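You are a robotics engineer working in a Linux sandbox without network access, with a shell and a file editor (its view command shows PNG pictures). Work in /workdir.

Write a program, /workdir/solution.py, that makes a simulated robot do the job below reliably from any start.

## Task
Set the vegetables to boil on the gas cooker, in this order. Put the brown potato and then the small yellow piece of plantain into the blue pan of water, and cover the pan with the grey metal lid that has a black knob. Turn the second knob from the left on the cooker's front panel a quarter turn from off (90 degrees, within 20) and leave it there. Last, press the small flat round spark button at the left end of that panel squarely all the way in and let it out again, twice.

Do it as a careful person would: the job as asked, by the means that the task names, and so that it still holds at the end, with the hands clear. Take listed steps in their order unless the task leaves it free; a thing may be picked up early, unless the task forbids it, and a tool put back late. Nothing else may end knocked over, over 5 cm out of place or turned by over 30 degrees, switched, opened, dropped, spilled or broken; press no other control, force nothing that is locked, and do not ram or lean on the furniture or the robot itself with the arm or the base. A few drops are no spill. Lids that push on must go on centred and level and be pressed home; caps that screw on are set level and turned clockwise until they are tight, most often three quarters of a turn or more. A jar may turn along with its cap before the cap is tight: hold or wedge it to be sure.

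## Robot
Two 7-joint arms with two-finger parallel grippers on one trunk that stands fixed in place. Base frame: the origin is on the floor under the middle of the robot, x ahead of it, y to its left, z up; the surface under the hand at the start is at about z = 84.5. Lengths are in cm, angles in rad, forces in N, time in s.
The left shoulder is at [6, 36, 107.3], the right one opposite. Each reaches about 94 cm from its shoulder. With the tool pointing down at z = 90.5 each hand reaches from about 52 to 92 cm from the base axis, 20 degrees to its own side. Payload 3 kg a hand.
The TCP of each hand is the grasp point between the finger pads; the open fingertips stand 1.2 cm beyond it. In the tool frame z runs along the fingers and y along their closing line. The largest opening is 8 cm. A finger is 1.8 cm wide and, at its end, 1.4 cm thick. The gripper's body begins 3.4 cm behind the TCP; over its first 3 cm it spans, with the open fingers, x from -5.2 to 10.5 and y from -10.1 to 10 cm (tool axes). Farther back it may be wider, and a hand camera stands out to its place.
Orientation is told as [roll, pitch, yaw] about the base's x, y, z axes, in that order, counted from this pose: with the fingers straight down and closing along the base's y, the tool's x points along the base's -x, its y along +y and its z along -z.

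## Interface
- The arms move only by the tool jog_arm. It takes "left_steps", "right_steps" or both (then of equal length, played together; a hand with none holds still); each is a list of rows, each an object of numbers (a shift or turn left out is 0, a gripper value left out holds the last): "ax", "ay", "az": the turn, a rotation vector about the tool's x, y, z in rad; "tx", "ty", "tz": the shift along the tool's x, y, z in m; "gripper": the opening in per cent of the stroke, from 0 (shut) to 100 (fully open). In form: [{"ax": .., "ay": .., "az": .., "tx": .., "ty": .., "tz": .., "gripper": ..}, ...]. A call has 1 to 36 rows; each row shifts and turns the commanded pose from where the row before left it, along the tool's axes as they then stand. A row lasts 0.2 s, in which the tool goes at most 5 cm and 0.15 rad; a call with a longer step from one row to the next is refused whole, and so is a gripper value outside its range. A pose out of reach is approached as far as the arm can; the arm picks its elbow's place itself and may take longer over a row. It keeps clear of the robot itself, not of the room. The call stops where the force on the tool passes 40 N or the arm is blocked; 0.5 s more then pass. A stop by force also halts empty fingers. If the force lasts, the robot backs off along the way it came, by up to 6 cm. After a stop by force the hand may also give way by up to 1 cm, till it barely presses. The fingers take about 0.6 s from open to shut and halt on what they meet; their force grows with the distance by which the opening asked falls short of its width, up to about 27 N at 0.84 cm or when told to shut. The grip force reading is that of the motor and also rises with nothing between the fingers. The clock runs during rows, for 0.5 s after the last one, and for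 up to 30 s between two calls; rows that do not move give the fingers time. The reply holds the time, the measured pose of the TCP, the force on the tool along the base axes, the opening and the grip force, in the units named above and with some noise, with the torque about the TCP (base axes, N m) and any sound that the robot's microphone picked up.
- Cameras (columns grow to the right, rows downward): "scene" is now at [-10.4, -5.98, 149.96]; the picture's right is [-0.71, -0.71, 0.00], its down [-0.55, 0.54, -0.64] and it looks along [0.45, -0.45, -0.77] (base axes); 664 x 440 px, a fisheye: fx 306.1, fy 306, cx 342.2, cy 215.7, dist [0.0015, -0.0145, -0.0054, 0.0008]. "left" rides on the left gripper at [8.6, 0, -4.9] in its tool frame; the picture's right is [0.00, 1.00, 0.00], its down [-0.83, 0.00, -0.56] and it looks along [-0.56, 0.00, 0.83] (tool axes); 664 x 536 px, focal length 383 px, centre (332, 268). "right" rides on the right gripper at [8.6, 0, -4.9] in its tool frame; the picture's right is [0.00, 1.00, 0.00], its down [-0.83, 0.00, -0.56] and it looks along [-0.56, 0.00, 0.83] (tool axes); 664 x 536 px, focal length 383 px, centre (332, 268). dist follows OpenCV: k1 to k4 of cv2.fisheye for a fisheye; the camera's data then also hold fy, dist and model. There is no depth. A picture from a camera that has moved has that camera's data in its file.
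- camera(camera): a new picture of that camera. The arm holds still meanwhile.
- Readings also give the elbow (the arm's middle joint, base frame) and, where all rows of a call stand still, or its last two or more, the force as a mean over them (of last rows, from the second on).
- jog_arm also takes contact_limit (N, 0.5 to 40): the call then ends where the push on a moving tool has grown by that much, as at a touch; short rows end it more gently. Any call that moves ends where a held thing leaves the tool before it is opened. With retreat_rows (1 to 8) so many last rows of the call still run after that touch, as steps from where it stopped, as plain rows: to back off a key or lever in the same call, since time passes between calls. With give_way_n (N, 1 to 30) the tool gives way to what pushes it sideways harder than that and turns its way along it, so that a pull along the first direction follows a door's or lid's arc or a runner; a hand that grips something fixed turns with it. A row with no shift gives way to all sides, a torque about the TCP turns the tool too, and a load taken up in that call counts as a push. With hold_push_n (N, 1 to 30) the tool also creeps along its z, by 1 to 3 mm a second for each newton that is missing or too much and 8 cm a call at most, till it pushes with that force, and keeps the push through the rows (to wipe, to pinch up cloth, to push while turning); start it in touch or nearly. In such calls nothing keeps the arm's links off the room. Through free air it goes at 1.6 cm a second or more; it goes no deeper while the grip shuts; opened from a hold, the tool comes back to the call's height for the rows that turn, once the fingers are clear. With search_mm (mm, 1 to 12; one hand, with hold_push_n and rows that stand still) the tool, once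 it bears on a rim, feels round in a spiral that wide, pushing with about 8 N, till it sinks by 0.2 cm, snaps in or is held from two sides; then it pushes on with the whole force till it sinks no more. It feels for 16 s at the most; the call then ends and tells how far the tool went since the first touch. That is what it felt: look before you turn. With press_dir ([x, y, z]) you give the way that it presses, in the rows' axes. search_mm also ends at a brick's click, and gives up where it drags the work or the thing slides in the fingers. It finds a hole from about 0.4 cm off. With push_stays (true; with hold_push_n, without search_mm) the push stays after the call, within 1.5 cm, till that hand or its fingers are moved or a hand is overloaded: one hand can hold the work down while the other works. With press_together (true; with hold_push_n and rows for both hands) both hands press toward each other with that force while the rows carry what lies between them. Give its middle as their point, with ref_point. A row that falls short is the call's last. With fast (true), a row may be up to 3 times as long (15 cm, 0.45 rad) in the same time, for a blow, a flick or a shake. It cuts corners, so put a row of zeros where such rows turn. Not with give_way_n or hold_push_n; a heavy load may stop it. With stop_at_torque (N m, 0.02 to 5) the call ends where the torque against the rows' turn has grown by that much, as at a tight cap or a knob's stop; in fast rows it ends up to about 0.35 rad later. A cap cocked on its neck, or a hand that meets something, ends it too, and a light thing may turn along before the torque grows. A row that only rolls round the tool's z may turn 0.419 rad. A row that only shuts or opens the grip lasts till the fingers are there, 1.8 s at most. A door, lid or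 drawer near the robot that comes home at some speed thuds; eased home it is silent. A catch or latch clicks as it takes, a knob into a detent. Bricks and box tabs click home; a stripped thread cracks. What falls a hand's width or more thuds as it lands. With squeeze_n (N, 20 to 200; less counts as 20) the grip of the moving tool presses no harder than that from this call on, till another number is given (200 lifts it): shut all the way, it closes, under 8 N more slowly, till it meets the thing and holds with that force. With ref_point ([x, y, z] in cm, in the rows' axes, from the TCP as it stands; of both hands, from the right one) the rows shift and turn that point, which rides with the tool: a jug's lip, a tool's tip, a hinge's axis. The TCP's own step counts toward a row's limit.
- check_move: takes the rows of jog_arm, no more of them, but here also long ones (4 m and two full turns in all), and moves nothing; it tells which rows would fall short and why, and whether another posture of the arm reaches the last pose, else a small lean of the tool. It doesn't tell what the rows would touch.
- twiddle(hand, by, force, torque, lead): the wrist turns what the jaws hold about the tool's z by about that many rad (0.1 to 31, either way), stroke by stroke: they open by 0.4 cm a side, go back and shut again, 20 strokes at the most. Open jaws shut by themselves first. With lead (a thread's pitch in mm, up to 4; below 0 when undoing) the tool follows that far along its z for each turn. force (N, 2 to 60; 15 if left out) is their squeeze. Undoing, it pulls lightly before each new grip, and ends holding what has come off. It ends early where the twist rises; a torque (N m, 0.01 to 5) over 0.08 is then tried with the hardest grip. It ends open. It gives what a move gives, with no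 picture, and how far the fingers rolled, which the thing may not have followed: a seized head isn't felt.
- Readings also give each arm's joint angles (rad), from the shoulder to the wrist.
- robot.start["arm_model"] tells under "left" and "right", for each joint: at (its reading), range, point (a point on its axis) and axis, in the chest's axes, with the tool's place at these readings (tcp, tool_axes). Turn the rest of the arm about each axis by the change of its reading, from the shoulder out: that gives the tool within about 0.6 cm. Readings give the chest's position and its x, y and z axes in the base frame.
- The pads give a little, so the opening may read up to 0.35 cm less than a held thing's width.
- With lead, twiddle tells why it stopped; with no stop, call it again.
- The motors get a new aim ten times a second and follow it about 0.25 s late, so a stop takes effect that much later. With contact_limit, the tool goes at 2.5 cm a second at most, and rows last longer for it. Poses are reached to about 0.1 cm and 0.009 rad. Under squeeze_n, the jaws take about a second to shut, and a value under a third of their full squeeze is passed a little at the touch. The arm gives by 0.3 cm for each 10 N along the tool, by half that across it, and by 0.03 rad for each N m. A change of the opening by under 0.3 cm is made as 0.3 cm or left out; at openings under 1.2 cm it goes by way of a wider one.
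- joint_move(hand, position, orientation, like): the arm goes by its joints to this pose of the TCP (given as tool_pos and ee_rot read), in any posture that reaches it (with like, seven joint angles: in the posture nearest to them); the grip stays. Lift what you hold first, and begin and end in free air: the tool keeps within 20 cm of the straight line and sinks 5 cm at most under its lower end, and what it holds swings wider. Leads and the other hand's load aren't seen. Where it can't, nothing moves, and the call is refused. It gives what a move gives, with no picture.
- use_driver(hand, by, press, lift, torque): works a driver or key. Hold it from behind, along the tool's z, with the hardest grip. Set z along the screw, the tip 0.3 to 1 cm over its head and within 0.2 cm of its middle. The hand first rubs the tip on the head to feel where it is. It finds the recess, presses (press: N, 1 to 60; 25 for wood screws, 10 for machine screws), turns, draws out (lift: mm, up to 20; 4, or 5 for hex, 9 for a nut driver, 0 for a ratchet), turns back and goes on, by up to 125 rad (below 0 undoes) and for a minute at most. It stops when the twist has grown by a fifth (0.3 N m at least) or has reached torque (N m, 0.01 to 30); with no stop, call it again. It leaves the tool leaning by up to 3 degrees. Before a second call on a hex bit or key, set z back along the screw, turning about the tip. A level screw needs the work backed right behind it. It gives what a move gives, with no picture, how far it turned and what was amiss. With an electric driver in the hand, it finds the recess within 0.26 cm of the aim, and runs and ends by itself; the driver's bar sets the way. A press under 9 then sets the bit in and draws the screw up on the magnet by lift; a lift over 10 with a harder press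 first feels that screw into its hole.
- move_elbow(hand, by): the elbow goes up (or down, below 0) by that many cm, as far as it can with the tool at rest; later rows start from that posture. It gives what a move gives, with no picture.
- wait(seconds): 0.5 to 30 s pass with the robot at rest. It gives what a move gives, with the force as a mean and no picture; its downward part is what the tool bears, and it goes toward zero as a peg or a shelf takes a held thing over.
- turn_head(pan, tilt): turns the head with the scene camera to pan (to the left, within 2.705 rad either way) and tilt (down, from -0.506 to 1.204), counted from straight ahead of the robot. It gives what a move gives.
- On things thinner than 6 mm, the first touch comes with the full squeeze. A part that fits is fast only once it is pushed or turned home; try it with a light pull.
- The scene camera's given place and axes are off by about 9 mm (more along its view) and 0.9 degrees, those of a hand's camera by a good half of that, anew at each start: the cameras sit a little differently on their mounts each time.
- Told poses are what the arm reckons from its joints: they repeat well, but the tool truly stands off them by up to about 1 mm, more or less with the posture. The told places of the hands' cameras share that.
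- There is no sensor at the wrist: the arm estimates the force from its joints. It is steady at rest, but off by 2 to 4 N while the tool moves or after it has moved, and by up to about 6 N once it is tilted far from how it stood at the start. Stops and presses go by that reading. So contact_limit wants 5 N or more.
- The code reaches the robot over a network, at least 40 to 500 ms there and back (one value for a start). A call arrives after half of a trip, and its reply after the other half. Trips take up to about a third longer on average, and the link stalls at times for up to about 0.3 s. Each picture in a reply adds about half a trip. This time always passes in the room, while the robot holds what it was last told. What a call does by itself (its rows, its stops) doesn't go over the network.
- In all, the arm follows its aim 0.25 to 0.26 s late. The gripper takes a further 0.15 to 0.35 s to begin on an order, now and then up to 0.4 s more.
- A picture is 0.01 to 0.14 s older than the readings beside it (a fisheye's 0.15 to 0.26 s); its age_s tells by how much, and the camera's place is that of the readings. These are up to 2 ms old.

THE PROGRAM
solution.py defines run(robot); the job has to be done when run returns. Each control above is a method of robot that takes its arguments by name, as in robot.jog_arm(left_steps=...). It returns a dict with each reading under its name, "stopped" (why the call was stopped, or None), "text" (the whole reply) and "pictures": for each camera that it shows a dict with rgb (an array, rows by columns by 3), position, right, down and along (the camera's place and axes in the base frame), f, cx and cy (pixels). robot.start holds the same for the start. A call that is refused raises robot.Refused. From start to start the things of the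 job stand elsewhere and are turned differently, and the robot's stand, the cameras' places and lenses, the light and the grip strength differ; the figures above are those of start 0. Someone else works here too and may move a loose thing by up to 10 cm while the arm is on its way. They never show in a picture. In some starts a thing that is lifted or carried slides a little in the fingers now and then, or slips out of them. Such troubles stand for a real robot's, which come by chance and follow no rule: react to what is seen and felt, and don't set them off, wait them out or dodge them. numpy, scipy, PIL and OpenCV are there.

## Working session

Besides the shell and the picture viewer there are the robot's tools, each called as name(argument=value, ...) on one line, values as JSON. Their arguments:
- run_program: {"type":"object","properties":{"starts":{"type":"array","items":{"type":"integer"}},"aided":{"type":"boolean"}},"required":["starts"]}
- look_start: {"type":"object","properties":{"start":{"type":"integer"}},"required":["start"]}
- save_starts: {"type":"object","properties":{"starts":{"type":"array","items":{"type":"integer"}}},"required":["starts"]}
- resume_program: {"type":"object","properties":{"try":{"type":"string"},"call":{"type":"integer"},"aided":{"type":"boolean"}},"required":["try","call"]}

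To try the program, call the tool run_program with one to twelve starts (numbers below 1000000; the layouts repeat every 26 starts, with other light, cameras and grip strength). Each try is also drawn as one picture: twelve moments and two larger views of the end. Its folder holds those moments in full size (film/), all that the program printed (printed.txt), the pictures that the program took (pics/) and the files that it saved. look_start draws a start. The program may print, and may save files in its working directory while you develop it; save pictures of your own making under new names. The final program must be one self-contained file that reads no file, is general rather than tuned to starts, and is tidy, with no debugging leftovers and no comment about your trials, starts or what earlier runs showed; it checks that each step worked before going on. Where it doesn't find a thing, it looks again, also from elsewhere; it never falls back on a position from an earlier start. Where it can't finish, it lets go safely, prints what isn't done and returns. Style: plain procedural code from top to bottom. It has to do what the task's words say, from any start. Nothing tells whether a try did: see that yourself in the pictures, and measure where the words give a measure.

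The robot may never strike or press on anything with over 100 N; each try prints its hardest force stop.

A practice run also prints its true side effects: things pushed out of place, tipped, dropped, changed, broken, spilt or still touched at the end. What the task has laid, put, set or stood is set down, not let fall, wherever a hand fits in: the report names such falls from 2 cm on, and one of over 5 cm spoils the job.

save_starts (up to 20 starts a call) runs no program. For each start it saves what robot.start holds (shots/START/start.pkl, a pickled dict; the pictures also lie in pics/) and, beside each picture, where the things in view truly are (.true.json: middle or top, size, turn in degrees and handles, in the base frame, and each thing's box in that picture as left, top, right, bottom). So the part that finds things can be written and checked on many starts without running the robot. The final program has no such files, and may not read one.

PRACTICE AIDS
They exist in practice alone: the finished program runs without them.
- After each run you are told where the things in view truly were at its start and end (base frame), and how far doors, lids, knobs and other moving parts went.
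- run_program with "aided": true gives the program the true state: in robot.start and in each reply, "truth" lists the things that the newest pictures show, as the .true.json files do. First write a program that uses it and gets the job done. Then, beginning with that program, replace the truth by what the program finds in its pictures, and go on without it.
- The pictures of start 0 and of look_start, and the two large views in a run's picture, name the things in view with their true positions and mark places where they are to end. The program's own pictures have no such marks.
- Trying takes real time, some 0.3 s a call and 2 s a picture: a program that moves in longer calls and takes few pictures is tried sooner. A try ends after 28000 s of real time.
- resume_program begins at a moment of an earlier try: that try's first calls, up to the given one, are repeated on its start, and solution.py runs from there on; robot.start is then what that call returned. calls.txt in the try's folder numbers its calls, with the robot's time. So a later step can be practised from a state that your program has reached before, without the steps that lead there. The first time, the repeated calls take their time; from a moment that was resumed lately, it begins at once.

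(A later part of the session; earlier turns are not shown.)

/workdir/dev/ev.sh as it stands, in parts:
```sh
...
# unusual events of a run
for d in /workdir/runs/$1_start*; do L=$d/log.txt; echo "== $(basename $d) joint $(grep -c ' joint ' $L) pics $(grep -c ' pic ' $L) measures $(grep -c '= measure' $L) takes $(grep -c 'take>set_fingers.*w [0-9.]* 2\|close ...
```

```bash
cd /workdir/runs; cat 0*_start*/log.txt | grep "set_fingers" | grep -v release | awk '{for(i=1;i<=NF;i++) if($i=="w") print $5, $(i+1)}' | sed 's/.*>\([a-z_]*>set_fingers\)/\1/' | sort | uniq -c | sort -k2,2 -k3,3n | awk '{printf "%s:%s x%s; ", $2,$3,$1}' | sed 's/>set_fingers//g' | fold -w 200; echo; grep -h "close_gently" 0*_start*/log.txt | awk '{for(i=1;i<=NF;i++) if($i=="w") printf "%s %s %s/%s | ", $2,$3,$(i+1),$(i+2)}' | fold -w 200
```

```text
close_gently:2.38 x1; close_gently:2.4 x1; close_gently:2.41 x1; close_gently:2.81 x1; close_gently:2.82 x1; close_gently:2.94 x1; close_gently:3.1 x1; close_gently:3.11 x1; close_gently:3.14 x1; clos
e_gently:3.18 x1; close_gently:3.2 x1; close_gently:3.22 x1; close_gently:3.32 x2; close_gently:3.34 x1; close_gently:3.36 x1; close_gently:3.37 x3; close_gently:3.38 x3; close_gently:3.39 x6; close_g
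ently:3.4 x3; close_gently:3.41 x1; close_gently:3.42 x3; close_gently:3.43 x3; close_gently:3.46 x1; close_gently:3.5 x1; close_gently:3.53 x2; close_gently:3.71 x3; close_gently:3.72 x1; close_gentl
y:3.99 x2; close_gently:4.0 x2; close_gently:4.4 x1; close_gently:4.41 x2; close_gently:4.42 x1; close_gently:4.69 x1; close_gently:4.7 x2; close_gently:4.71 x1; lower_into_pan:4.45 x1; lower_into_pan
:4.51 x1; lower_into_pan:6.4 x1; lower_into_pan:6.44 x1; lower_into_pan:7.97 x1; lower_into_pan:7.99 x1; lower_into_pan:8.01 x2; lower_into_pan:8.02 x1; move_lid:3.25 x1; move_lid:3.26 x1; move_lid:3.
28 x1; move_lid:5.49 x1; move_lid:5.5 x2; pick_up:5.43 x1; pick_up:5.53 x1; pick_up:5.63 x1; pick_up:5.96 x1; pick_up:5.98 x1; pick_up:7.99 x1; pick_up:8.01 x1; pick_up:8.02 x1; set_fingers:0.0 x27; s
et_fingers:0.01 x1; set_fingers:0.88 x1; set_fingers:0.89 x1; set_fingers:0.9 x7; set_fingers:0.91 x2; set_fingers:0.93 x2; set_fingers:0.94 x1; set_fingers:0.97 x2; set_fingers:0.99 x3; set_fingers:1
.04 x1; set_fingers:1.05 x2; set_fingers:1.13 x1; set_fingers:1.61 x1; set_fingers:2.55 x8; set_fingers:2.56 x2; set_fingers:2.57 x2; set_fingers:2.58 x2; set_fingers:2.59 x14; set_fingers:2.6 x7; set
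_fingers:2.61 x3; set_fingers:2.62 x13; set_fingers:2.63 x2; set_fingers:2.64 x3; set_fingers:2.65 x1; set_fingers:2.66 x1; set_fingers:7.94 x3; set_fingers:7.95 x1; set_fingers:7.96 x4; set_fingers:7
.97 x10; set_fingers:7.98 x4; set_fingers:7.99 x10; set_fingers:8.0 x10; set_fingers:8.01 x8; set_fingers:8.02 x3; take:3.2 x1; take:3.22 x1; take:3.23 x5; take:3.24 x3; take:3.25 x11; take:3.26 x5; t
ake:3.27 x2; take:4.51 x1; take:5.41 x1; take:5.43 x1; take:5.44 x1; take:5.47 x8; take:5.48 x1; take:5.49 x7; take:5.5 x11; take:5.51 x12; take:5.52 x2; take:5.55 x1; take:5.59 x1; take:5.62 x1; take
:5.63 x1; take:5.64 x1; take:5.65 x1; take:5.68 x1; take:5.7 x1; take:5.71 x1; take:5.72 x1; take:5.73 x2; take:5.74 x1; take:5.77 x1; take:5.81 x1; take:5.84 x1; take:5.87 x1; take:5.96 x1; take:5.97
 x1; take:5.98 x7; take:5.99 x4; take:6.0 x9; take:6.01 x5; take:6.02 x5; take:6.09 x2; take:7.99 x13; take:8.0 x9; take:8.01 x6; take:8.02 x4; withdraw:5.5 x1; withdraw:5.54 x1; withdraw:5.56 x1; wit
hdraw:7.95 x1; withdraw:7.99 x1; withdraw:8.01 x1; 
t80 jog_a 3.53/3.2 | t81 wait 3.53/2.9 | t71 jog_a 3.37/25.7 | t72 wait 7.99/0.0 | t73 jog_a 3.11/2.3 | t74 wait 7.99/0.2 | t76 jog_a 2.94/9.4 | t77 wait 7.99/0.1 | t76 jog_a 4.69/0.1 | t77 wait 4.69/
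0.0 | t78 jog_a 4.41/0.2 | t79 wait 4.41/0.0 | t81 jog_a 3.99/0.2 | t82 wait 3.99/0.0 | t83 jog_a 3.71/0.0 | t84 wait 3.71/0.5 | t85 jog_a 3.53/3.1 | t86 wait 3.53/2.8 | t100 jog_a 4.71/0.2 | t101 wai
t 4.71/0.0 | t102 jog_a 4.41/0.1 | t104 wait 4.41/0.1 | t105 jog_a 3.99/0.0 | t106 wait 3.99/0.1 | t107 jog_a 3.72/0.4 | t108 wait 3.72/0.2 | t109 jog_a 3.5/4.8 | t110 wait 3.5/4.7 | t85 jog_a 4.7/0.1
 | t86 wait 4.7/0.1 | t87 jog_a 4.4/0.0 | t88 wait 4.4/0.1 | t89 jog_a 4.0/0.0 | t90 wait 4.0/0.0 | t92 jog_a 3.71/0.4 | t93 wait 3.71/0.1 | t95 jog_a 3.36/0.0 | t96 wait 3.39/0.6 | t98 jog_a 3.22/4.5
 | t99 wait 3.21/5.2 | t72 jog_a 4.7/0.0 | t74 wait 4.7/0.1 | t75 jog_a 4.42/0.0 | t76 wait 4.42/0.1 | t77 jog_a 4.0/0.1 | t78 wait 4.0/0.0 | t79 jog_a 3.71/0.0 | t80 wait 3.71/0.3 | t82 jog_a 3.46/5.
7 | t83 wait 3.46/5.4 | t76 jog_a 3.43/6.4 | t77 wait 3.43/6.4 | t86 jog_a 3.4/6.8 | t87 wait 3.4/6.8 | t90 jog_a 3.38/8.2 | t91 wait 3.38/8.1 | t79 jog_a 3.39/8.8 | t81 wait 3.39/8.5 | t96 jog_a 3.18
/0.1 | t98 wait 3.18/0.0 | t99 jog_a 2.81/0.2 | t101 wait 2.81/0.1 | t102 jog_a 2.41/0.1 | t104 wait 2.41/0.0 | t154 jog_a 3.37/10.4 | t156 wait 3.33/8.9 | t108 jog_a 3.2/0.1 | t110 wait 3.2/0.0 | t11
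1 jog_a 2.82/0.1 | t112 wait 2.82/0.1 | t114 jog_a 2.4/0.1 | t115 wait 2.4/0.1 | t141 jog_a 3.39/7.6 | t143 wait 3.39/7.3 | t88 jog_a 3.43/6.1 | t89 wait 3.43/7.1 | t128 jog_a 3.4/7.8 | t129 wait 3.4/
8.1 | t89 jog_a 3.43/6.6 | t91 wait 3.43/6.6 | t100 jog_a 3.42/8.0 | t101 wait 3.42/7.7 | t125 jog_a 3.4/6.1 | t126 wait 3.4/6.4 | t107 jog_a 3.41/7.4 | t108 wait 3.41/7.2 | t114 jog_a 3.38/7.8 | t116
 wait 3.38/8.2 | t113 jog_a 3.39/6.7 | t114 wait 3.39/6.5 | t94 jog_a 3.42/7.2 | t96 wait 3.42/7.6 | t132 jog_a 3.14/0.6 | t133 wait 3.18/2.3 | t93 jog_a 3.42/6.4 | t95 wait 3.42/6.1 | t118 jog_a 3.37
/9.1 | t119 wait 3.37/9.5 | t121 jog_a 3.39/7.0 | t123 wait 3.39/7.3 | t204 jog_a 3.39/7.9 | t206 wait 3.39/7.2 | t94 jog_a 3.38/10.3 | t95 wait 3.38/10.1 | t148 jog_a 3.1/0.1 | t150 wait 3.1/0.1 | t1
52 jog_a 2.38/16.4 | t153 wait 2.38/16.7 | t116 jog_a 3.39/9.9 | t117 wait 3.39/9.3 | t133 jog_a 3.34/9.2 | t135 wait 3.34/9.1 | t97 jog_a 3.32/8.9 | t98 wait 3.32/9.4 | t92 jog_a 3.32/13.0 | t94 wait
 3.32/13.1 | 
```

```bash
cd /workdir/runs; for d in 07[7-9]_* 08* 09* 10[0-4]*; do echo -n "${d:0:3} "; cat $d/printed.txt | tr '\n' ' ' | cut -c1-420; echo; done
```

```text
077 check {'stopped': None, 'text': 'every row is in reach', 'every row is in reach': '', 'truth': [{'name': 'potato', 'centre': [70.4, -4.3, 90.4], 'size': [7.5, 6.0, 5.4], 'yaw': -115.0, 'tilt': 51, 'foot_top_z': [85.4, 95.4]}, {'name': 'milk pan', 'centre': [72.0, -14.4, 91.9], 'size': [28.4, 13.7, 8.5], 'yaw': -90.0, 'tilt': 0, 'foot_top_z': [87.6, 96.1], 'handles': [[72.0, -23.0, 94.9]]}, {'name': 'fried plantain pi

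078 g(3.08); wait(0.5); film(1); g(6) => 2.0s 3.1/0.1!; 1.1s 3.1/0.0; [3.7, 3.7] 1.3s 6.0/0.1; 

079 sleep(0.033); g(3.08); wait(0.5); film(1); g(6) => 1.6s 2.57/19.6!; 1.1s 3.1/0.0; [3.7, 3.7] 1.3s 6.0/0.1; 

080 sleep(0.066); g(3.08); wait(0.5); film(1); g(6) => 1.6s 2.57/20.1!; 1.1s 3.1/0.0; [3.7, 3.7] 1.3s 6.0/0.1; 

081 ga(3.08); film(24); wait(0.5); g(6) => 2.0s 3.1/0.1!; [3.7, 3.7] [3.7, 3.7] [3.7, 3.7] [3.7, 3.7] [3.7, 3.7] [3.7, 3.7] [3.7, 3.7] [3.7, 3.7] [3.7, 3.7] [3.7, 3.7] [3.7, 3.7] [3.7, 3.7] [3.7, 3.7] [3.7, 3.7] [3.7, 3.7] [3.7, 3.7] [3.7, 3.7] [3.7, 3.7] [3.7, 3.7] [3.7, 3.7] [3.7, 3.7] [3.7, 3.7] [3.7, 3.7] [3.7, 3.7] 4.4s 3.1/0.0; 1.1s 6.0/0.1; 

082 ga(3.08); film(20); wait(0.5); g(6) => 1.3s 2.59/19.3!; 3.8s 3.1/0.0; 1.2s 6.0/0.0; 

083 g(3.8); g(3.25); wait(0.5); g(6) => 1.1s 3.79/0.0; 1.2s 3.38/7.6; 1.1s 3.38/7.8; 1.0s 5.98/0.1; 

084 g(3.8); g(3.08); wait(0.5); g(6) => 1.1s 3.79/0.0; 1.6s 2.57/20.0!; 1.1s 3.07/0.0; 1.2s 5.98/0.0; 

085 g(3.25, squeeze_n=20); wait(0.5); g(6) => 3.2s 3.24/0.0!; 1.1s 3.24/0.0; 1.2s 6.02/0.0; 

086 g(3.08, squeeze_n=20); wait(0.5); g(6) => 2.5s 3.22/10.9; 1.1s 3.22/10.9; 1.2s 6.0/0.0; 

087 g(3.8); g(3.45); wait(0.5); g(3.14); wait(0.5); g(6) => 1.1s 3.79/0.0; 1.3s 3.48/3.7; 1.1s 3.48/3.8; 1.2s 2.59/19.1!; 1.1s 3.17/0.0; 1.2s 5.98/0.0; 

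088 g(3.3); wait(0.5); g(6) => 1.4s 2.71/16.5!; 1.0s 3.31/0.0; 1.2s 6.0/0.0; 

089 cycles(40, 3.85, 3.45) => 3.48/4 3.43/5(3.43/4.9! 3.43/5.1) KICK at 1 

090 cycles(40, 3.8, 3.35, seed=1) => 3.34/0(3.34/0.1! 3.34/0.0) KICK at 0 

091 dz(1.2); flick(10, 3.47) and (dz(-0.4) or flick(10, 3.47)) and (dz(-0.4) or flick(10, 3.47)) and (dz(-0.4) or flick(10, 3.47)) => 3.46/5! 3.48/4! 2.90/17! KICK 

092 dz(0.9); g(3.08); wait(0.5); g(6) => 2.7s 2.81/29.3!; 1.1s 3.1/0.0; 1.2s 6.0/0.0; 

093 g(8); ga(3.3); film(16); wait(0.5); g(6) => 1.1s 7.99/0.0; 1.3s 3.38/5.2; 3.2s 3.38/5.0; 1.2s 6.0/0.0; 

094 g(8); ga(3.3, squeeze_n=20); film(20); wait(0.5); g(6) => 1.1s 7.99/0.0; 1.3s 6.41/0.0; 3.8s 3.38/5.8; 1.2s 5.98/0.0; 

095 acyc(30, 3.3, squeeze_n=20) => 4.0>3.38/6 4.0>3.38/6 4.0>3.38/6 4.1>3.38/5 4.1>3.36/6 4.0>3.36/6 4.1>3.41/6 4.0>3.38/6 4.0>3.36/6 4.1>3.36/7 4.0>3.36/7 4.1>3.38/5 4.4>3.36/6 4.0>3.36/6 4.0>3.36/7 4.0>3.38/6 4.4>3.36/6 4.0>3.36/6 4.2>3.31/0 KICK at 18 

096 acyc(30, 3.3, how="wait", squeeze_n=20) => 4.0>3.38/6 4.0>3.38/6 4.1>3.38/6 4.1>3.38/5 4.1>3.38/7 4.0>3.36/6 4.1>3.38/5 4.0>3.36/6 4.0>3.36/6 4.1>3.38/5 4.0>3.36/6 4.1>3.36/7 4.4>3.38/7 4.0>3.36/6 4.1>3.29/0 KICK at 14 

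097 acyc(30, 3.3, how="sync", idle=0.5, seed=3, squeeze_n=20) => 2.2s 3.4>3.38/6 2.0s 3.4>3.36/6 2.0s 3.4>3.36/6 2.0s 3.4>3.38/6 2.2s 3.4>3.38/6 2.0s 3.4>3.36/6 2.2s 3.4>3.41/6 2.2s 3.4>3.41/6 1.9s 3.4>3.38/6 1.9s 3.4>3.36/7 2.2s 3.4>3.38/7 2.2s 3.4>3.36/6 2.4s 3.4>3.36/6 2.0s 3.4>3.36/6 2.0s 3.4>3.31/0 KICK at 14 

098 acyc(50, 3.15, how="wait", seed=4, squeeze_n=20) => 4.0>3.26/10 4.0>3.26/9 4.1>3.26/9 4.0>3.26/9 4.4>3.26/10 4.2>3.26/9 4.2>3.26/10 4.0>3.29/10 4.1>3.26/10 4.4>3.26/10 4.1>3.31/0 KICK at 10 

099 acyc(50, 3.45, how="wait", seed=5, squeeze_n=20) => 4.0>3.46/4 4.2>3.46/4 4.0>3.43/4 4.1>3.48/3 4.0>3.41/5 4.1>3.43/4 4.1>3.48/3 4.3>3.43/5 4.0>3.43/4 4.1>3.46/0 KICK at 9 

100 cyc(60, 3.3) and cyc(30, 3.3, sq=200) and cyc(60, 3.3, yamp=0.25) and cyc(60, 3.3, rollamp=0.3) => ['3.41/6', '3.41/6'] ['3.41/6', '3.41/6', '3.31/0!'] stops 1 KICK at 3 roll 0.00 d 0.00 

101 cyc(1, 3.3) and cyc(40, 3.3, sq=200) and cyc(40, 3.3, sq=200, yamp=0.25) and cyc(40, 3.3, sq=200, rollamp=0.3) => ['3.41/6'] ['3.41/6'] stops 0 none in 1; ['3.36/4!', '3.36/4'] ['3.36/4', '3.36/4'] stops 1 none in 40; ['3.36/4', '3.36/5'] ['3.31/7!', '3.36/6', '3.31/0!'] stops 2 KICK at 6 roll 0.00 d -0.11 

102 film(24); wait(0.5) => 4.5s 3.46/0.1; 

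103 film(24); wait(0.5) => 4.1s 3.31/0.1; 

104 dz(0.3); wedge(8, 3.4); film(1); g(6) => 0.00 3.41/0.1 3.38/0.0 Fz1.8 z90.87 3.36/0.0 up 3.36/0.0; 15.1s 5.98/0.0; 
```

```bash
cd /workdir/runs; grep -B3 -A3 "set_fingers.* w \(1.61\|4.51\) " 0*_start*/log.txt | cut -c1-230; grep -h "close_gently" 076_start3/log.txt 029_start16/log.txt | cut -c1-400; grep -n "close_gently" 0*/log.txt | grep STOP | cut -c1-330
```

```text
010_start0/log.txt-   = look_at_pan -> True cpu 0.0
010_start0/log.txt-63 t89 jog_a r lower_into_pan>jog [16.4, 8.4, 99.6] w 3.53 3.6 F [0.6, -0.6, -0.4] 
010_start0/log.txt-64 t93 jog_a r lower_into_pan>jog [16.4, 8.4, 93.0] w 3.53 3.3 F [1.5, -1.8, -0.4] 
010_start0/log.txt:65 t94 jog_a r lower_into_pan>set_fingers [16.4, 8.4, 93.0] w 4.51 0.1 F [1.2, -1.9, 0.0] 
010_start0/log.txt-66 t96 jog_a r lower_into_pan>jog [16.5, 8.4, 102.6] w 4.51 0.1 F [-0.2, -1.2, -0.1] 
010_start0/log.txt-67 t97 jog_a r lower_into_pan>set_fingers [16.4, 8.4, 102.6] w 8.01 0.1 F [-0.4, -0.9, -0.3] 
010_start0/log.txt-68 pic 15 right put_in_pan>lower_into_pan>snap
--
028_start0/log.txt-   = reach -> {'hand': 'left', 'cost': 4.08, 'total': 9.48} cpu 1.1
028_start0/log.txt-125 t186 jog_a l set_fingers [-2.2, 0.5, 84.4] w 2.55 0.1 F [2.6, 0.5, -1.4] 
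028_start0/log.txt-126 t190 jog_a l jog [-1.8, 0.0, 80.2] w 2.55 0.0 F [2.0, 0.2, 0.5] 
028_start0/log.txt:127 t191 jog_a l set_fingers [-1.8, 0.3, 80.1] w 1.61 0.2 F [2.0, -0.4, -1.7] STOP stopped in row 1 (left hand): the force on the tool passed its limit at 40 N (the readings are from after the 
028_start0/log.txt-128 t195 jog_a l jog [-1.7, 0.4, 80.5] w 1.65 0.3 F [2.5, 10.0, 3.1] 
028_start0/log.txt-129 t196 jog_a l set_fingers [-1.8, 0.4, 80.6] w 2.62 0.1 F [1.3, 1.0, -0.7] heard: click 
028_start0/log.txt-130 t198 jog_a l jog [-3.5, 2.0, 80.9] w 2.62 0.0 F [2.7, -0.8, 0.0] 
--
029_start4/log.txt-   = sight potato -> {'place': [34.99, 43.16, 91.1]} cpu 0.1
029_start4/log.txt-   = still_there left potato -> True cpu 0.7
029_start4/log.txt-38 t64 jog_a l take>jog [35.5, 42.1, 91.1] w 8.0 0.0 F [0.9, 0.3, 0.8] 
029_start4/log.txt:39 t65 jog_a l take>set_fingers [35.6, 42.1, 91.3] w 4.51 36.6 F [2.3, 0.0, 4.8] 
029_start4/log.txt-40 t66 jog_a l take>jog [35.5, 42.1, 91.6] w 4.51 36.3 F [1.4, 2.3, -1.5] 
029_start4/log.txt-41 t68 jog_a l carry>jog [34.2, 42.4, 97.2] w 4.51 36.6 F [1.6, -1.1, -1.3] 
029_start4/log.txt-42 t70 joint l lower_into_pan>reach>travel [28.3, 24.5, 99.6] w 4.51 36.5 F [2.5, -0.1, 0.1] 
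91 t148 jog_a l take>close_gently>set_fingers [9.9, 34.6, 91.2] w 3.1 0.1 F [0.5, 0.5, 0.2] STOP stopped in row 1 (left hand): the held thing left the tool; the commanded pose is now the measured one
92 t150 wait l take>close_gently [9.9, 34.6, 91.2] w 3.1 0.1 F [0.5, 0.5, 0.3] 
93 t152 jog_a l take>close_gently>set_fingers [9.9, 34.6, 91.2] w 2.38 16.4 F [0.5, 0.6, 0.4] 
94 t153 wait l take>close_gently [9.9, 34.6, 91.2] w 2.38 16.7 F [0.5, 0.5, 0.3] 
89 t132 jog_a r take>close_gently>set_fingers [11.8, 38.5, 90.7] w 3.14 0.6 F [-2.3, -0.5, 0.5] STOP stopped in row 1 (right hand): the held thing left the tool; the commanded pose is now the measured one
90 t133 wait r take>close_gently [11.8, 38.5, 90.7] w 3.18 2.3 F [-2.5, -0.1, 0.4] 
012_start16/log.txt:98:65 t95 jog_a r take>close_gently>set_fingers [11.2, 38.1, 90.8] w 3.36 0.0 F [-2.0, -1.1, 0.8] STOP stopped in row 1 (right hand): the held thing left the tool; the commanded pose is now the measured one
029_start16/log.txt:192:89 t132 jog_a r take>close_gently>set_fingers [11.8, 38.5, 90.7] w 3.14 0.6 F [-2.3, -0.5, 0.5] STOP stopped in row 1 (right hand): the held thing left the tool; the commanded pose is now the measured one
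076_start3/log.txt:163:91 t148 jog_a l take>close_gently>set_fingers [9.9, 34.6, 91.2] w 3.1 0.1 F [0.5, 0.5, 0.2] STOP stopped in row 1 (left hand): the held thing left the tool; the commanded pose is now the measured one
```

```bash
cd /workdir/runs; for d in 049_*; do echo -n "$d: "; tr '\n' ' ' < $d/printed.txt | cut -c1-260; echo; done; for d in 05[7-9]_* 06* 07[0-5]*; do echo -n "$d "; cat $d/printed.txt | tr '\n' ' ' | cut -c1-330; echo; done
```

```text
049_start104: right pitch 0 3.2: 1.4s 3.43/5.8 (3.43/6.1); 3.2: 1.5s 3.43/6.5 (3.43/6.5); 3.2: 1.3s 3.43/6.5 (3.43/6.4); 3.2: 2.0s 3.43/6.9 (3.43/7.0); 3.0: 2.1s 3.35/11.6 (3.35/11.4); 3.0: 1.8s 3.35/11.7 (3.35/11.2); 3.2: 1.3s 3.43/6.6 (3.43/6.5); 

049_start16: left pitch -0 3.2: 1.9s 3.36/6.4 (3.36/6.9); 3.2: 1.7s 3.35/7.5 (3.35/6.7); 3.2: 1.9s 3.35/6.7 (3.35/7.1); 3.2: 2.4s 3.35/6.3 (3.35/6.4); 3.0: 1.9s 3.16/5.7 (3.16/6.5); 3.0: 1.7s 3.16/7.4 (3.16/7.1); 3.2: 1.2s 3.28/2.9 (3.29/3.7); 

049_start36: right pitch 0 3.2: 1.5s 3.22/32.4 (3.18/0.3); 3.2: 1.5s 3.18/0.4 (3.18/0.5); 3.2: 1.7s 3.22/0.1 (3.22/0.4); 3.2: 5.9s 3.22/0.3 (3.22/0.2); 3.0: 2.0s 2.66/22.3! (3.03/0.3); 3.0: 1.7s 2.89/3.8 (2.89/3.9); 3.2: 1.5s 3.18/0.0 (3.18/0.0); 

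049_start42: left pitch 0 3.2: 1.3s 3.37/5.6 (3.37/6.2); 3.2: 1.3s 3.34/6.9 (3.34/6.2); 3.2: 1.5s 3.39/5.3 (3.39/5.7); 3.2: 1.4s 3.34/6.2 (3.34/6.4); 3.0: 1.4s 3.19/8.9 (3.19/8.6); 3.0: 1.4s 3.21/8.5 (3.21/7.9); 3.2: 1.3s 3.32/4.2 (3.32/3.5); 

049_start52: right pitch 0 3.2: 1.3s 3.41/6.6 (3.41/7.1); 3.2: 1.3s 3.41/6.3 (3.41/6.1); 3.2: 1.3s 3.41/6.1 (3.41/5.8); 3.2: 1.2s 3.41/6.8 (3.41/6.4); 3.0: 2.0s 3.32/11.6 (3.32/12.5); 3.0: 2.0s 3.32/12.0 (3.32/11.8); 3.2: 1.3s 3.41/5.8 (3.41/6.2); 

049_start68: left pitch -0 3.2: 1.8s 3.36/8.9 (3.36/8.9); 3.2: 1.4s 3.36/8.6 (3.36/8.9); 3.2: 1.3s 3.38/9.0 (3.36/8.7); 3.2: 1.3s 3.38/8.4 (3.38/8.8); 3.0: 2.0s 3.26/11.6 (3.26/11.9); 3.0: 2.0s 3.22/12.1 (3.22/12.3); 3.2: 2.1s 3.32/5.9 (3.32/6.2); 

049_start78: right pitch -0 3.2: 2.2s 3.41/5.9 (3.41/6.4); 3.2: 1.4s 3.35/9.0 (3.38/7.3); 3.2: 1.3s 3.38/9.1 (3.38/8.9); 3.2: 1.4s 3.41/8.9 (3.38/8.9); 3.0: 1.9s 3.32/12.5 (3.32/12.6); 3.0: 2.0s 3.32/11.7 (3.32/12.1); 3.2: 2.2s 3.38/8.0 (3.38/7.8); 

049_start9: left pitch -0 3.2: 2.1s 3.42/7.2 (3.42/7.2); 3.2: 1.5s 3.42/7.3 (3.42/7.9); 3.2: 2.6s 3.42/7.3 (3.42/7.5); 3.2: 2.0s 3.42/7.2 (3.42/7.4); 3.0: 2.2s 3.36/11.0 (3.36/11.0); 3.0: 2.0s 3.31/12.0 (3.31/11.8); 3.2: 1.5s 3.39/7.6 (3.39/6.8); 

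057_start36 g(3.32); wait(); g(6); g(3.2); g(6) => 1.7s 2.92/20.0!; 1.9s 3.33/0.0; 1.5s 6.03/0.1; 1.5s 3.11/3.9; 1.4s 5.99/0.1; 

058_start36 sleep(0.05); g(3.32); wait(); g(6); g(3.2); g(6) => 1.6s 3.44/5.8; 1.9s 3.44/5.3; 1.5s 5.96/0.1; 2.0s 3.37/9.6; 1.5s 5.96/0.1; 

059_start36 sleep(0.05); g(3.2, squeeze_n=20); wait(); g(6); g(3.2); g(6) => 2.6s 3.37/10.2; 1.9s 3.37/9.7; 1.7s 5.96/0.1; 2.4s 3.37/10.4; 1.5s 5.96/0.0; 

060_start36 sleep(0.05); g(3.2); wait(); g(6); g(3.2); g(6) => 2.3s 3.37/10.4; 1.8s 3.37/9.7; 1.6s 5.96/0.1; 2.2s 3.37/9.5; 1.5s 5.96/0.1; 

061_start68 0:1.8:3.36/9 12:1.5:3.36/8 5:1.3:3.36/8 17:1.5:3.38/9 9:1.4:3.36/9 2:1.4:3.36/9 14:1.4:3.36/8 7:1.6:3.36/9 19:1.4:3.36/10 11:1.3:3.36/10 4:1.3:3.36/9 16:1.4:3.36/8 8:1.4:3.36/9 1:1.3:3.36/9 13:1.4:3.38/9 5:2.0:3.36/10 18:1.5:3.36/9 10:1.6:3.36/9 2:1.3:3.36/8 15:1.4:3.38/9 7:1.4:3.36/10 20:1.5:3.36/10 12:1.4:3.36/9 4:1.5:3.36/9 1

062_start36 3.11/30 0:1.5:3.22/0 

063_start36 3.37/10 0:2.3:3.37/10 12:2.3:3.37/10 5:2.2:3.37/10 17:2.5:3.37/9 9:2.4:3.37/9 2:2.3:3.37/9 14:2.2:3.37/10 7:2.0:3.37/10 19:1.7:3.37/9 11:2.2:3.37/10 4:2.5:3.37/9 16:2.2:3.37/10 8:2.2:3.37/10 1:2.1:3.37/9 13:2.4:3.37/9 5:2.1:3.37/10 18:2.3:3.37/10 10:2.2:3.37/10 2:2.2:3.37/10 15:2.1:3.37/9 y7:2.1:3.37/9 y20:2.5:3.37/10 y12:1.6:3.

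064_start36 y(1.4); y(-1.15); g(3.2); g(6) => 1.5s 5.99/0.2; 1.5s 5.99/0.1; 2.2s 3.37/11.0; 1.3s 6.07/0.0; 

065_start36 y(1.4); y(-1.15); sleep(0.033); g(3.2); g(6) => 1.5s 5.99/0.2; 1.5s 5.99/0.1; 1.5s 3.22/33.2; 1.3s 6.03/0.0; 

066_start36 y(1.4); y(-1.15); sleep(0.066); g(3.2); g(6) => 1.5s 5.99/0.2; 1.5s 5.99/0.1; 2.3s 3.37/11.0; 1.5s 6.07/0.0; 

067_start36 sleep(0.075); g(3.08); g(6) => 2.3s 3.22/11.0; 1.5s 6.03/0.0; 

068_start36 sleep(0.09); g(3.08); g(6) => 2.3s 3.22/11.0; 1.5s 6.03/0.0; 

069_start36 g(3.08); g(6) => 2.2s 3.22/11.0; 1.5s 6.03/0.0; 

070_start36 sleep(0.025); g(3.08); g(6) => 2.3s 3.22/11.0; 1.4s 6.03/0.0; 

071_start36 sleep(0.06); g(3.08); g(6) => 2.3s 3.22/11.0; 1.5s 6.03/0.0; 

072_start16 g(3.08); wait(); g(6) => 1.9s 3.22/6.3; 1.6s 3.22/6.7; 1.1s 6.02/0.0; 

073_start16 sleep(0.025); g(3.08); wait(); g(6) => 1.9s 3.22/6.3; 1.6s 3.22/6.7; 1.1s 6.02/0.0; 

074_start16 sleep(0.05); g(3.08); wait(); g(6) => 1.9s 3.23/8.6; 1.6s 3.23/9.1; 1.1s 6.03/0.0; 

075_start16 sleep(0.075); g(3.08); wait(); g(6) => 2.0s 3.23/8.6; 1.5s 3.23/9.1; 1.2s 6.03/0.0; 
```

```bash
cd /workdir/runs; for d in 02[7-9]_* 076_*; do echo -n "$d: "; grep "take>set_fingers" $d/log.txt | awk '{for(i=1;i<=NF;i++) if($i=="w" && $(i+2)>10) printf "%s %s/%s ", $4, $(i+1),$(i+2)}'; grep "wait.*close_gently" $d/log.txt | awk '{for(i=1;i<=NF;i++) if($i=="w") printf " | %s %s/%s", $4,$(i+1),$(i+2)}'; echo; done
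```

```text
027_start0: r 5.84/26.7 r 3.25/26.3  | r 3.43/7.1
027_start2: r 6.09/28.3 r 3.26/28.3  | l 3.4/8.1
028_start0: r 5.71/27.1 r 3.25/26.7  | r 3.43/6.6
028_start19: r 5.73/39.1 r 3.2/39.0  | r 3.42/7.7
028_start2: r 6.09/28.3 r 3.23/27.9  | l 3.4/6.4
028_start27: r 5.7/25.9 r 3.25/25.9  | r 3.41/7.2
029_start11: l 5.62/42.4 r 3.24/43.0  | l 3.38/8.2
029_start12: r 5.65/33.9 r 3.25/34.0  | l 3.39/6.5
029_start13: r 5.51/27.2  | r 3.42/7.6
029_start16: l 5.52/26.7 l 5.59/26.6 r 3.25/26.7  | r 3.18/2.3
029_start26: r 5.73/27.1 r 3.25/26.6  | r 3.42/6.1
029_start36: r 5.77/34.8 r 3.26/34.9  | r 3.37/9.5
029_start4: l 4.51/36.6 r 3.23/39.5  | r 3.39/7.3
029_start9: l 5.74/28.2 r 3.25/27.7  | r 3.39/7.2
076_start13: r 5.47/26.4  | r 3.38/10.1
076_start3: l 5.64/42.6 r 3.22/43.2  | l 3.1/0.1 | l 2.38/16.7
076_start5: l 5.72/28.1 r 3.23/27.4  | l 3.39/9.3
076_start6: l 5.87/31.6 r 3.25/32.4  | r 3.34/9.1
076_start7: l 5.63/43.8 r 3.25/43.7  | l 3.32/9.4
076_start8: l 5.81/36.7 r 3.24/37.1  | l 3.32/13.1
```

```bash
cd /workdir/dev; printf '%s\n' 'g(3.72); g(6); g(3.08); wait(0.5)' 'g(4.6); g(6); g(3.08); wait(0.5)' 'sleep(0.43); g(3.72); g(6); g(3.08); wait(0.5)' 'sleep(0.43); g(4.6); g(6); g(3.08); wait(0.5)' 'sleep(1.27); g(3.72); g(6); g(5); g(6); g(3.08); wait(0.5)' 'sleep(1.27); g(4.6); g(6); g(5); g(6); g(3.08); wait(0.5)' > queue.txt
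```

```text
(no output)
```

resume_program(try="076_start3", call=90)

```text
start 3: the program ran to its end; ended at 151 s after 4 calls; force stops 0; side effects: plantain piece broken; picture: runs/107_start3/film.png
truly, at the start (base frame, cm): potato middle [91.8, 27.3, 91.2], turned -35.0 degrees; milk pan middle [72.0, -14.4, 91.9], turned -90.0 degrees; fried plantain piece middle [62.9, 20.9, 89.9], turned -66.0 degrees; pot lid middle [79.5, -31.0, 89.9], turned -90.0 degrees; front left ring knob middle [53.5, -13.7, 79.8], turned to 0.0 degrees (shut 0.0, open 150.0); spark button middle [54.3, 1.6, 79.6], slid to -0.0 (shut 0.0, open 0.3); burner cap middle [72.0, -31.0, 86.3], turned -90.0 degrees; front right ring knob middle [53.5, -21.7, 79.8], turned to 0.0 degrees (shut 0.0, open 150.0); back right ring knob middle [53.5, -29.7, 79.8], turned to 0.0 degrees (shut 0.0, open 150.0); pan support middle [83.5, -31.0, 86.1], turned -90.0 degrees; oven knob middle [53.5, -38.2, 79.8], turned to 0.0 degrees (shut 0.0, open 190.0)
truly, at the end (base frame, cm): potato middle [70.4, -4.3, 90.4], turned -115.0 degrees; milk pan middle [72.0, -14.4, 91.9], turned -90.0 degrees; fried plantain piece middle [63.1, 20.9, 89.9], turned -64.0 degrees; pot lid middle [79.5, -31.0, 89.9], turned -90.0 degrees; front left ring knob middle [53.5, -13.7, 79.8], turned to 0.0 degrees (shut 0.0, open 150.0); spark button middle [54.3, 1.6, 79.6], slid to -0.0 (shut 0.0, open 0.3); back left ring knob middle [53.5, -5.7, 79.8], turned to 0.0 degrees (shut 0.0, open 150.0); pan support middle [83.5, -7.4, 86.1], turned -90.0 degrees; burner cap middle [95.0, -7.4, 86.3], turned -90.0 degrees; dish soap tub middle [106.2, 25.5, 91.8], turned -128.0 degrees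; dish sponge middle [106.2, 25.5, 93.8]
truly, parts that move: front left ring knob turns from 0 (shut) to 150 (open) degrees: 0 at the start, 0 to 0 on the way, 0 at the end; spark button slides from 0 (shut) to 3 (open) mm: -0 at the start, -0 to -0 on the way, -0 at the end; front right ring knob turns from 0 (shut) to 150 (open) degrees: 0 at the start, 0 to 0 on the way, 0 at the end; back right ring knob turns from 0 (shut) to 150 (open) degrees: 0 at the start, 0 to 0 on the way, 0 at the end; oven knob turns from 0 (shut) to 190 (open) degrees: 0 at the start, 0 to 0 on the way, 0 at the end; back left ring knob turns from 0 (shut) to 150 (open) degrees: 0 at the start, 0 to 0 on the way, 0 at the end
g(3.72); g(6); g(3.08); wait(0.5) => 1.1s 3.7/0.2; 1.2s 6.0/0.0; 1.5s 2.57/19.7!; 1.1s 3.1/0.0;
```

resume_program(try="076_start3", call=90)

```text
start 3: the program ran to its end; ended at 151 s after 4 calls; force stops 0; side effects: plantain piece broken; picture: runs/108_start3/film.png
truly, at the start (base frame, cm): potato middle [91.8, 27.3, 91.2], turned -35.0 degrees; milk pan middle [72.0, -14.4, 91.9], turned -90.0 degrees; fried plantain piece middle [62.9, 20.9, 89.9], turned -66.0 degrees; pot lid middle [79.5, -31.0, 89.9], turned -90.0 degrees; front left ring knob middle [53.5, -13.7, 79.8], turned to 0.0 degrees (shut 0.0, open 150.0); spark button middle [54.3, 1.6, 79.6], slid to -0.0 (shut 0.0, open 0.3); burner cap middle [72.0, -31.0, 86.3], turned -90.0 degrees; front right ring knob middle [53.5, -21.7, 79.8], turned to 0.0 degrees (shut 0.0, open 150.0); back right ring knob middle [53.5, -29.7, 79.8], turned to 0.0 degrees (shut 0.0, open 150.0); pan support middle [83.5, -31.0, 86.1], turned -90.0 degrees; oven knob middle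 [53.5, -38.2, 79.8], turned to 0.0 degrees (shut 0.0, open 190.0)
truly, at the end (base frame, cm): potato middle [70.4, -4.3, 90.4], turned -115.0 degrees; milk pan middle [72.0, -14.4, 91.9], turned -90.0 degrees; fried plantain piece middle [63.1, 20.8, 89.9], turned -65.0 degrees; pot lid middle [79.5, -31.0, 89.9], turned -90.0 degrees; front left ring knob middle [53.5, -13.7, 79.8], turned to 0.0 degrees (shut 0.0, open 150.0); spark button middle [54.3, 1.6, 79.6], slid to -0.0 (shut 0.0, open 0.3); back left ring knob middle [53.5, -5.7, 79.8], turned to 0.0 degrees (shut 0.0, open 150.0); pan support middle [83.5, -7.4, 86.1], turned -90.0 degrees; burner cap middle [95.0, -7.4, 86.3], turned -90.0 degrees; dish soap tub middle [106.2, 25.5, 91.8], turned -128.0 degrees; dish sponge middle [106.2, 25.5, 93.8]; front right ring knob middle [53.5, -21.7, 79.8], turned to 0.0 degrees (shut 0.0, open 150.0)
truly, parts that move: front left ring knob turns from 0 (shut) to 150 (open) degrees: 0 at the start, 0 to 0 on the way, 0 at the end; spark button slides from 0 (shut) to 3 (open) mm: -0 at the start, -0 to -0 on the way, -0 at the end; front right ring knob turns from 0 (shut) to 150 (open) degrees: 0 at the start, 0 to 0 on the way, 0 at the end; back right ring knob turns from 0 (shut) to 150 (open) degrees: 0 at the start, 0 to 0 on the way, 0 at the end; oven knob turns from 0 (shut) to 190 (open) degrees: 0 at the start, 0 to 0 on the way, 0 at the end; back left ring knob turns from 0 (shut) to 150 (open) degrees: 0 at the start, 0 to 0 on the way, 0 at the end
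g(4.6); g(6); g(3.08); wait(0.5) => 0.9s 4.61/0.0; 1.2s 6.0/0.0; 1.7s 3.05/0.0!; 1.1s 3.05/0.0;
```

resume_program(try="076_start3", call=90)

```text
start 3: the program ran to its end; ended at 152 s after 4 calls; force stops 0; side effects: plantain piece broken; picture: runs/109_start3/film.png
truly, at the start (base frame, cm): potato middle [91.8, 27.3, 91.2], turned -35.0 degrees; milk pan middle [72.0, -14.4, 91.9], turned -90.0 degrees; fried plantain piece middle [62.9, 20.9, 89.9], turned -66.0 degrees; pot lid middle [79.5, -31.0, 89.9], turned -90.0 degrees; front left ring knob middle [53.5, -13.7, 79.8], turned to 0.0 degrees (shut 0.0, open 150.0); spark button middle [54.3, 1.6, 79.6], slid to -0.0 (shut 0.0, open 0.3); burner cap middle [72.0, -31.0, 86.3], turned -90.0 degrees; front right ring knob middle [53.5, -21.7, 79.8], turned to 0.0 degrees (shut 0.0, open 150.0); back right ring knob middle [53.5, -29.7, 79.8], turned to 0.0 degrees (shut 0.0, open 150.0); pan support middle [83.5, -31.0, 86.1], turned -90.0 degrees; oven knob middle [53.5, -38.2, 79.8], turned to 0.0 degrees (shut 0.0, open 190.0)
truly, at the end (base frame, cm): potato middle [70.4, -4.3, 90.4], turned -115.0 degrees; milk pan middle [72.0, -14.4, 91.9], turned -90.0 degrees; fried plantain piece middle [63.1, 20.9, 89.9], turned -64.0 degrees; pot lid middle [79.5, -31.0, 89.9], turned -90.0 degrees; front left ring knob middle [53.5, -13.7, 79.8], turned to 0.0 degrees (shut 0.0, open 150.0); spark button middle [54.3, 1.6, 79.6], slid to -0.0 (shut 0.0, open 0.3); back left ring knob middle [53.5, -5.7, 79.8], turned to 0.0 degrees (shut 0.0, open 150.0); pan support middle [83.5, -7.4, 86.1], turned -90.0 degrees; burner cap middle [95.0, -7.4, 86.3], turned -90.0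 degrees; dish soap tub middle [106.2, 25.5, 91.8], turned -128.0 degrees; dish sponge middle [106.2, 25.5, 93.8]; front right ring knob middle [53.5, -21.7, 79.8], turned to 0.0 degrees (shut 0.0, open 150.0)
truly, parts that move: front left ring knob turns from 0 (shut) to 150 (open) degrees: 0 at the start, 0 to 0 on the way, 0 at the end; spark button slides from 0 (shut) to 3 (open) mm: -0 at the start, -0 to -0 on the way, -0 at the end; front right ring knob turns from 0 (shut) to 150 (open) degrees: 0 at the start, 0 to 0 on the way, 0 at the end; back right ring knob turns from 0 (shut) to 150 (open) degrees: 0 at the start, 0 to 0 on the way, 0 at the end; oven knob turns from 0 (shut) to 190 (open) degrees: 0 at the start, 0 to 0 on the way, 0 at the end; back left ring knob turns from 0 (shut) to 150 (open) degrees: 0 at the start, 0 to 0 on the way, 0 at the end
sleep(0.43); g(3.72); g(6); g(3.08); wait(0.5) => 1.6s 3.7/0.1; 1.1s 6.0/0.0; 1.7s 3.05/0.0!; 1.1s 3.05/0.0;
```

resume_program(try="076_start3", call=90)

```text
start 3: the program ran to its end; ended at 152 s after 4 calls; force stops 0; side effects: plantain piece broken; picture: runs/110_start3/film.png
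truly, at the start (base frame, cm): potato middle [91.8, 27.3, 91.2], turned -35.0 degrees; milk pan middle [72.0, -14.4, 91.9], turned -90.0 degrees; fried plantain piece middle [62.9, 20.9, 89.9], turned -66.0 degrees; pot lid middle [79.5, -31.0, 89.9], turned -90.0 degrees; front left ring knob middle [53.5, -13.7, 79.8], turned to 0.0 degrees (shut 0.0, open 150.0); spark button middle [54.3, 1.6, 79.6], slid to -0.0 (shut 0.0, open 0.3); burner cap middle [72.0, -31.0, 86.3], turned -90.0 degrees; front right ring knob middle [53.5, -21.7, 79.8], turned to 0.0 degrees (shut 0.0, open 150.0); back right ring knob middle [53.5, -29.7, 79.8], turned to 0.0 degrees (shut 0.0, open 150.0); pan support middle [83.5, -31.0, 86.1], turned -90.0 degrees; oven knob middle [53.5, -38.2, 79.8], turned to 0.0 degrees (shut 0.0, open 190.0)
truly, at the end (base frame, cm): potato middle [70.4, -4.3, 90.4], turned -115.0 degrees; milk pan middle [72.0, -14.4, 91.9], turned -90.0 degrees; fried plantain piece middle [63.1, 20.9, 89.9], turned -64.0 degrees; pot lid middle [79.5, -31.0, 89.9], turned -90.0 degrees; front left ring knob middle [53.5, -13.7, 79.8], turned to 0.0 degrees (shut 0.0, open 150.0); spark button middle [54.3, 1.6, 79.6], slid to -0.0 (shut 0.0, open 0.3); back left ring knob middle [53.5, -5.7, 79.8], turned to 0.0 degrees (shut 0.0, open 150.0); pan support middle [83.5, -7.4, 86.1], turned -90.0 degrees; burner cap middle [95.0, -7.4, 86.3], turned -90.0 degrees; dish soap tub middle [106.2, 25.5, 91.8], turned -128.0 degrees; dish sponge middle [106.2, 25.5, 93.8]
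truly, parts that move: front left ring knob turns from 0 (shut) to 150 (open) degrees: 0 at the start, 0 to 0 on the way, 0 at the end; spark button slides from 0 (shut) to 3 (open) mm: -0 at the start, -0 to -0 on the way, -0 at the end; front right ring knob turns from 0 (shut) to 150 (open) degrees: 0 at the start, 0 to 0 on the way, 0 at the end; back right ring knob turns from 0 (shut) to 150 (open) degrees: 0 at the start, 0 to 0 on the way, 0 at the end; oven knob turns from 0 (shut) to 190 (open) degrees: 0 at the start, 0 to 0 on the way, 0 at the end; back left ring knob turns from 0 (shut) to 150 (open) degrees: 0 at the start, 0 to 0 on the way, 0 at the end
sleep(0.43); g(4.6); g(6); g(3.08); wait(0.5) => 1.4s 4.61/0.0; 1.1s 6.0/0.0; 1.8s 3.05/0.0!; 1.1s 3.05/0.0;
```

resume_program(try="076_start3", call=90)

```text
start 3: the program ran to its end; ended at 155 s after 6 calls; force stops 0; side effects: plantain piece broken; picture: runs/111_start3/film.png
truly, at the start (base frame, cm): potato middle [91.8, 27.3, 91.2], turned -35.0 degrees; milk pan middle [72.0, -14.4, 91.9], turned -90.0 degrees; fried plantain piece middle [62.9, 20.9, 89.9], turned -66.0 degrees; pot lid middle [79.5, -31.0, 89.9], turned -90.0 degrees; front left ring knob middle [53.5, -13.7, 79.8], turned to 0.0 degrees (shut 0.0, open 150.0); spark button middle [54.3, 1.6, 79.6], slid to -0.0 (shut 0.0, open 0.3); burner cap middle [72.0, -31.0, 86.3], turned -90.0 degrees; front right ring knob middle [53.5, -21.7, 79.8], turned to 0.0 degrees (shut 0.0, open 150.0); back right ring knob middle [53.5, -29.7, 79.8], turned to 0.0 degrees (shut 0.0, open 150.0); pan support middle [83.5, -31.0, 86.1], turned -90.0 degrees; oven knob middle [53.5, -38.2, 79.8], turned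 to 0.0 degrees (shut 0.0, open 190.0)
truly, at the end (base frame, cm): potato middle [70.4, -4.3, 90.4], turned -115.0 degrees; milk pan middle [72.0, -14.4, 91.9], turned -90.0 degrees; fried plantain piece middle [63.1, 20.9, 89.9], turned -64.0 degrees; pot lid middle [79.5, -31.0, 89.9], turned -90.0 degrees; front left ring knob middle [53.5, -13.7, 79.8], turned to 0.0 degrees (shut 0.0, open 150.0); spark button middle [54.3, 1.6, 79.6], slid to -0.0 (shut 0.0, open 0.3); back left ring knob middle [53.5, -5.7, 79.8], turned to 0.0 degrees (shut 0.0, open 150.0); pan support middle [83.5, -7.4, 86.1], turned -90.0 degrees; burner cap middle [95.0, -7.4, 86.3], turned -90.0 degrees; dish soap tub middle [106.2, 25.5, 91.8], turned -128.0 degrees; dish sponge middle [106.2, 25.5, 93.8]
truly, parts that move: front left ring knob turns from 0 (shut) to 150 (open) degrees: 0 at the start, 0 to 0 on the way, 0 at the end; spark button slides from 0 (shut) to 3 (open) mm: -0 at the start, -0 to -0 on the way, -0 at the end; front right ring knob turns from 0 (shut) to 150 (open) degrees: 0 at the start, 0 to 0 on the way, 0 at the end; back right ring knob turns from 0 (shut) to 150 (open) degrees: 0 at the start, 0 to 0 on the way, 0 at the end; oven knob turns from 0 (shut) to 190 (open) degrees: 0 at the start, 0 to 0 on the way, 0 at the end; back left ring knob turns from 0 (shut) to 150 (open) degrees: 0 at the start, 0 to 0 on the way, 0 at the end
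sleep(1.27); g(3.72); g(6); g(5); g(6); g(3.08); wait(0.5) => 2.2s 3.7/0.1; 1.2s 6.0/0.0; 1.0s 4.99/0.0; 1.2s 6.0/0.1; 1.8s 3.1/0.0!; 1.0s 3.1/0.0;
```

resume_program(try="076_start3", call=90)

```text
start 3: the program ran to its end; ended at 154 s after 6 calls; force stops 0; side effects: plantain piece broken; plantain piece is still touched; picture: runs/112_start3/film.png
truly, at the start (base frame, cm): potato middle [91.8, 27.3, 91.2], turned -35.0 degrees; milk pan middle [72.0, -14.4, 91.9], turned -90.0 degrees; fried plantain piece middle [62.9, 20.9, 89.9], turned -66.0 degrees; pot lid middle [79.5, -31.0, 89.9], turned -90.0 degrees; front left ring knob middle [53.5, -13.7, 79.8], turned to 0.0 degrees (shut 0.0, open 150.0); spark button middle [54.3, 1.6, 79.6], slid to -0.0 (shut 0.0, open 0.3); burner cap middle [72.0, -31.0, 86.3], turned -90.0 degrees; front right ring knob middle [53.5, -21.7, 79.8], turned to 0.0 degrees (shut 0.0, open 150.0); back right ring knob middle [53.5, -29.7, 79.8], turned to 0.0 degrees (shut 0.0, open 150.0); pan support middle [83.5, -31.0, 86.1], turned -90.0 degrees; oven knob middle [53.5, -38.2, 79.8], turned to 0.0 degrees (shut 0.0, open 190.0)
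truly, at the end (base frame, cm): potato middle [70.4, -4.3, 90.4], turned -115.0 degrees; milk pan middle [72.0, -14.4, 91.9], turned -90.0 degrees; fried plantain piece middle [63.1, 20.8, 89.9], turned -66.0 degrees; pot lid middle [79.5, -31.0, 89.9], turned -90.0 degrees; front left ring knob middle [53.5, -13.7, 79.8], turned to 0.0 degrees (shut 0.0, open 150.0); spark button middle [54.3, 1.6, 79.6], slid to -0.0 (shut 0.0, open 0.3); back left ring knob middle [53.5, -5.7, 79.8], turned to 0.0 degrees (shut 0.0, open 150.0); pan support middle [83.5, -7.4, 86.1], turned -90.0 degrees; burner cap middle [95.0, -7.4, 86.3], turned -90.0 degrees; dish soap tub middle [106.2, 25.5, 91.8], turned -128.0 degrees; dish sponge middle [106.2, 25.5, 93.8]; front right ring knob middle [53.5, -21.7, 79.8], turned to 0.0 degrees (shut 0.0, open 150.0)
truly, parts that move: front left ring knob turns from 0 (shut) to 150 (open) degrees: 0 at the start, 0 to 0 on the way, 0 at the end; spark button slides from 0 (shut) to 3 (open) mm: -0 at the start, -0 to -0 on the way, -0 at the end; front right ring knob turns from 0 (shut) to 150 (open) degrees: 0 at the start, 0 to 0 on the way, 0 at the end; back right ring knob turns from 0 (shut) to 150 (open) degrees: 0 at the start, 0 to 0 on the way, 0 at the end; oven knob turns from 0 (shut) to 190 (open) degrees: 0 at the start, 0 to 0 on the way, 0 at the end; back left ring knob turns from 0 (shut) to 150 (open) degrees: 0 at the start, 0 to 0 on the way, 0 at the end
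sleep(1.27); g(4.6); g(6); g(5); g(6); g(3.08); wait(0.5) => 2.2s 4.61/0.0; 1.2s 6.0/0.0; 1.0s 4.99/0.0; 1.2s 6.0/0.1; 1.4s 3.05/12.8!; 1.0s 3.05/12.0;
```

```bash
cd /workdir/runs; grep "take>" 076_start3/log.txt | grep -v pic | cut -c1-120 | head -20
```

```text
32 t59 jog_a l take>reach>jog [36.0, 42.2, 99.6] w 7.99 0.1 F [0.5, -0.6, 1.0] 
34 t61 jog_a l take>set_fingers [36.0, 42.2, 99.6] w 7.99 0.2 F [0.8, -0.5, 0.9] 
35 t62 jog_a l take>jog [37.4, 41.7, 96.0] w 7.99 0.1 F [0.3, 0.7, 1.9] 
37 t66 jog_a l take>jog [38.9, 40.9, 91.2] w 7.99 0.0 F [0.0, 0.4, 1.7] 
38 t68 jog_a l take>set_fingers [38.9, 40.9, 91.2] w 5.64 42.6 F [0.9, 1.0, 1.2] 
39 t69 jog_a l take>jog [38.9, 40.9, 92.0] w 5.64 42.8 F [0.4, 0.8, -0.3] 
83 t138 joint l take>reach>travel [2.0, 31.1, 96.5] w 7.99 0.1 F [1.4, 0.2, 1.7] 
84 t139 joint l take>reach>travel [7.5, 40.1, 96.7] w 7.99 0.0 F [0.7, -0.7, 2.3] 
85 t140 joint l take>reach>travel [9.9, 34.7, 100.2] w 7.99 0.0 F [0.3, 0.9, 0.0] 
87 t142 jog_a l take>set_fingers [9.8, 34.7, 100.2] w 6.0 0.1 F [0.3, 1.2, 0.5] 
88 t143 jog_a l take>jog [9.9, 34.6, 96.2] w 6.0 0.2 F [-0.2, 0.7, 1.4] 
90 t146 jog_a l take>jog [9.9, 34.6, 91.1] w 6.0 0.1 F [0.4, 0.6, 0.5] 
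91 t148 jog_a l take>close_gently>set_fingers [9.9, 34.6, 91.2] w 3.1 0.1 F [0.5, 0.5, 0.2] STOP stopped in row 1 (left 
92 t150 wait l take>close_gently [9.9, 34.6, 91.2] w 3.1 0.1 F [0.5, 0.5, 0.3] 
93 t152 jog_a l take>close_gently>set_fingers [9.9, 34.6, 91.2] w 2.38 16.4 F [0.5, 0.6, 0.4] 
94 t153 wait l take>close_gently [9.9, 34.6, 91.2] w 2.38 16.7 F [0.5, 0.5, 0.3] 
95 t154 jog_a l take>jog [9.9, 34.7, 92.0] w 2.38 16.1 F [-0.1, 0.4, 1.1] 
131 t209 jog_a r move_lid>take>reach>jog [26.1, -17.4, 100.0] w 7.99 0.1 F [0.8, 0.6, -0.2] 
133 t210 jog_a r move_lid>take>set_fingers [26.1, -17.4, 100.0] w 5.5 0.1 F [1.3, 0.3, 0.2] 
134 t211 jog_a r move_lid>take>jog [26.1, -17.3, 97.1] w 5.5 0.1 F [1.0, -1.7, 0.4] 
```

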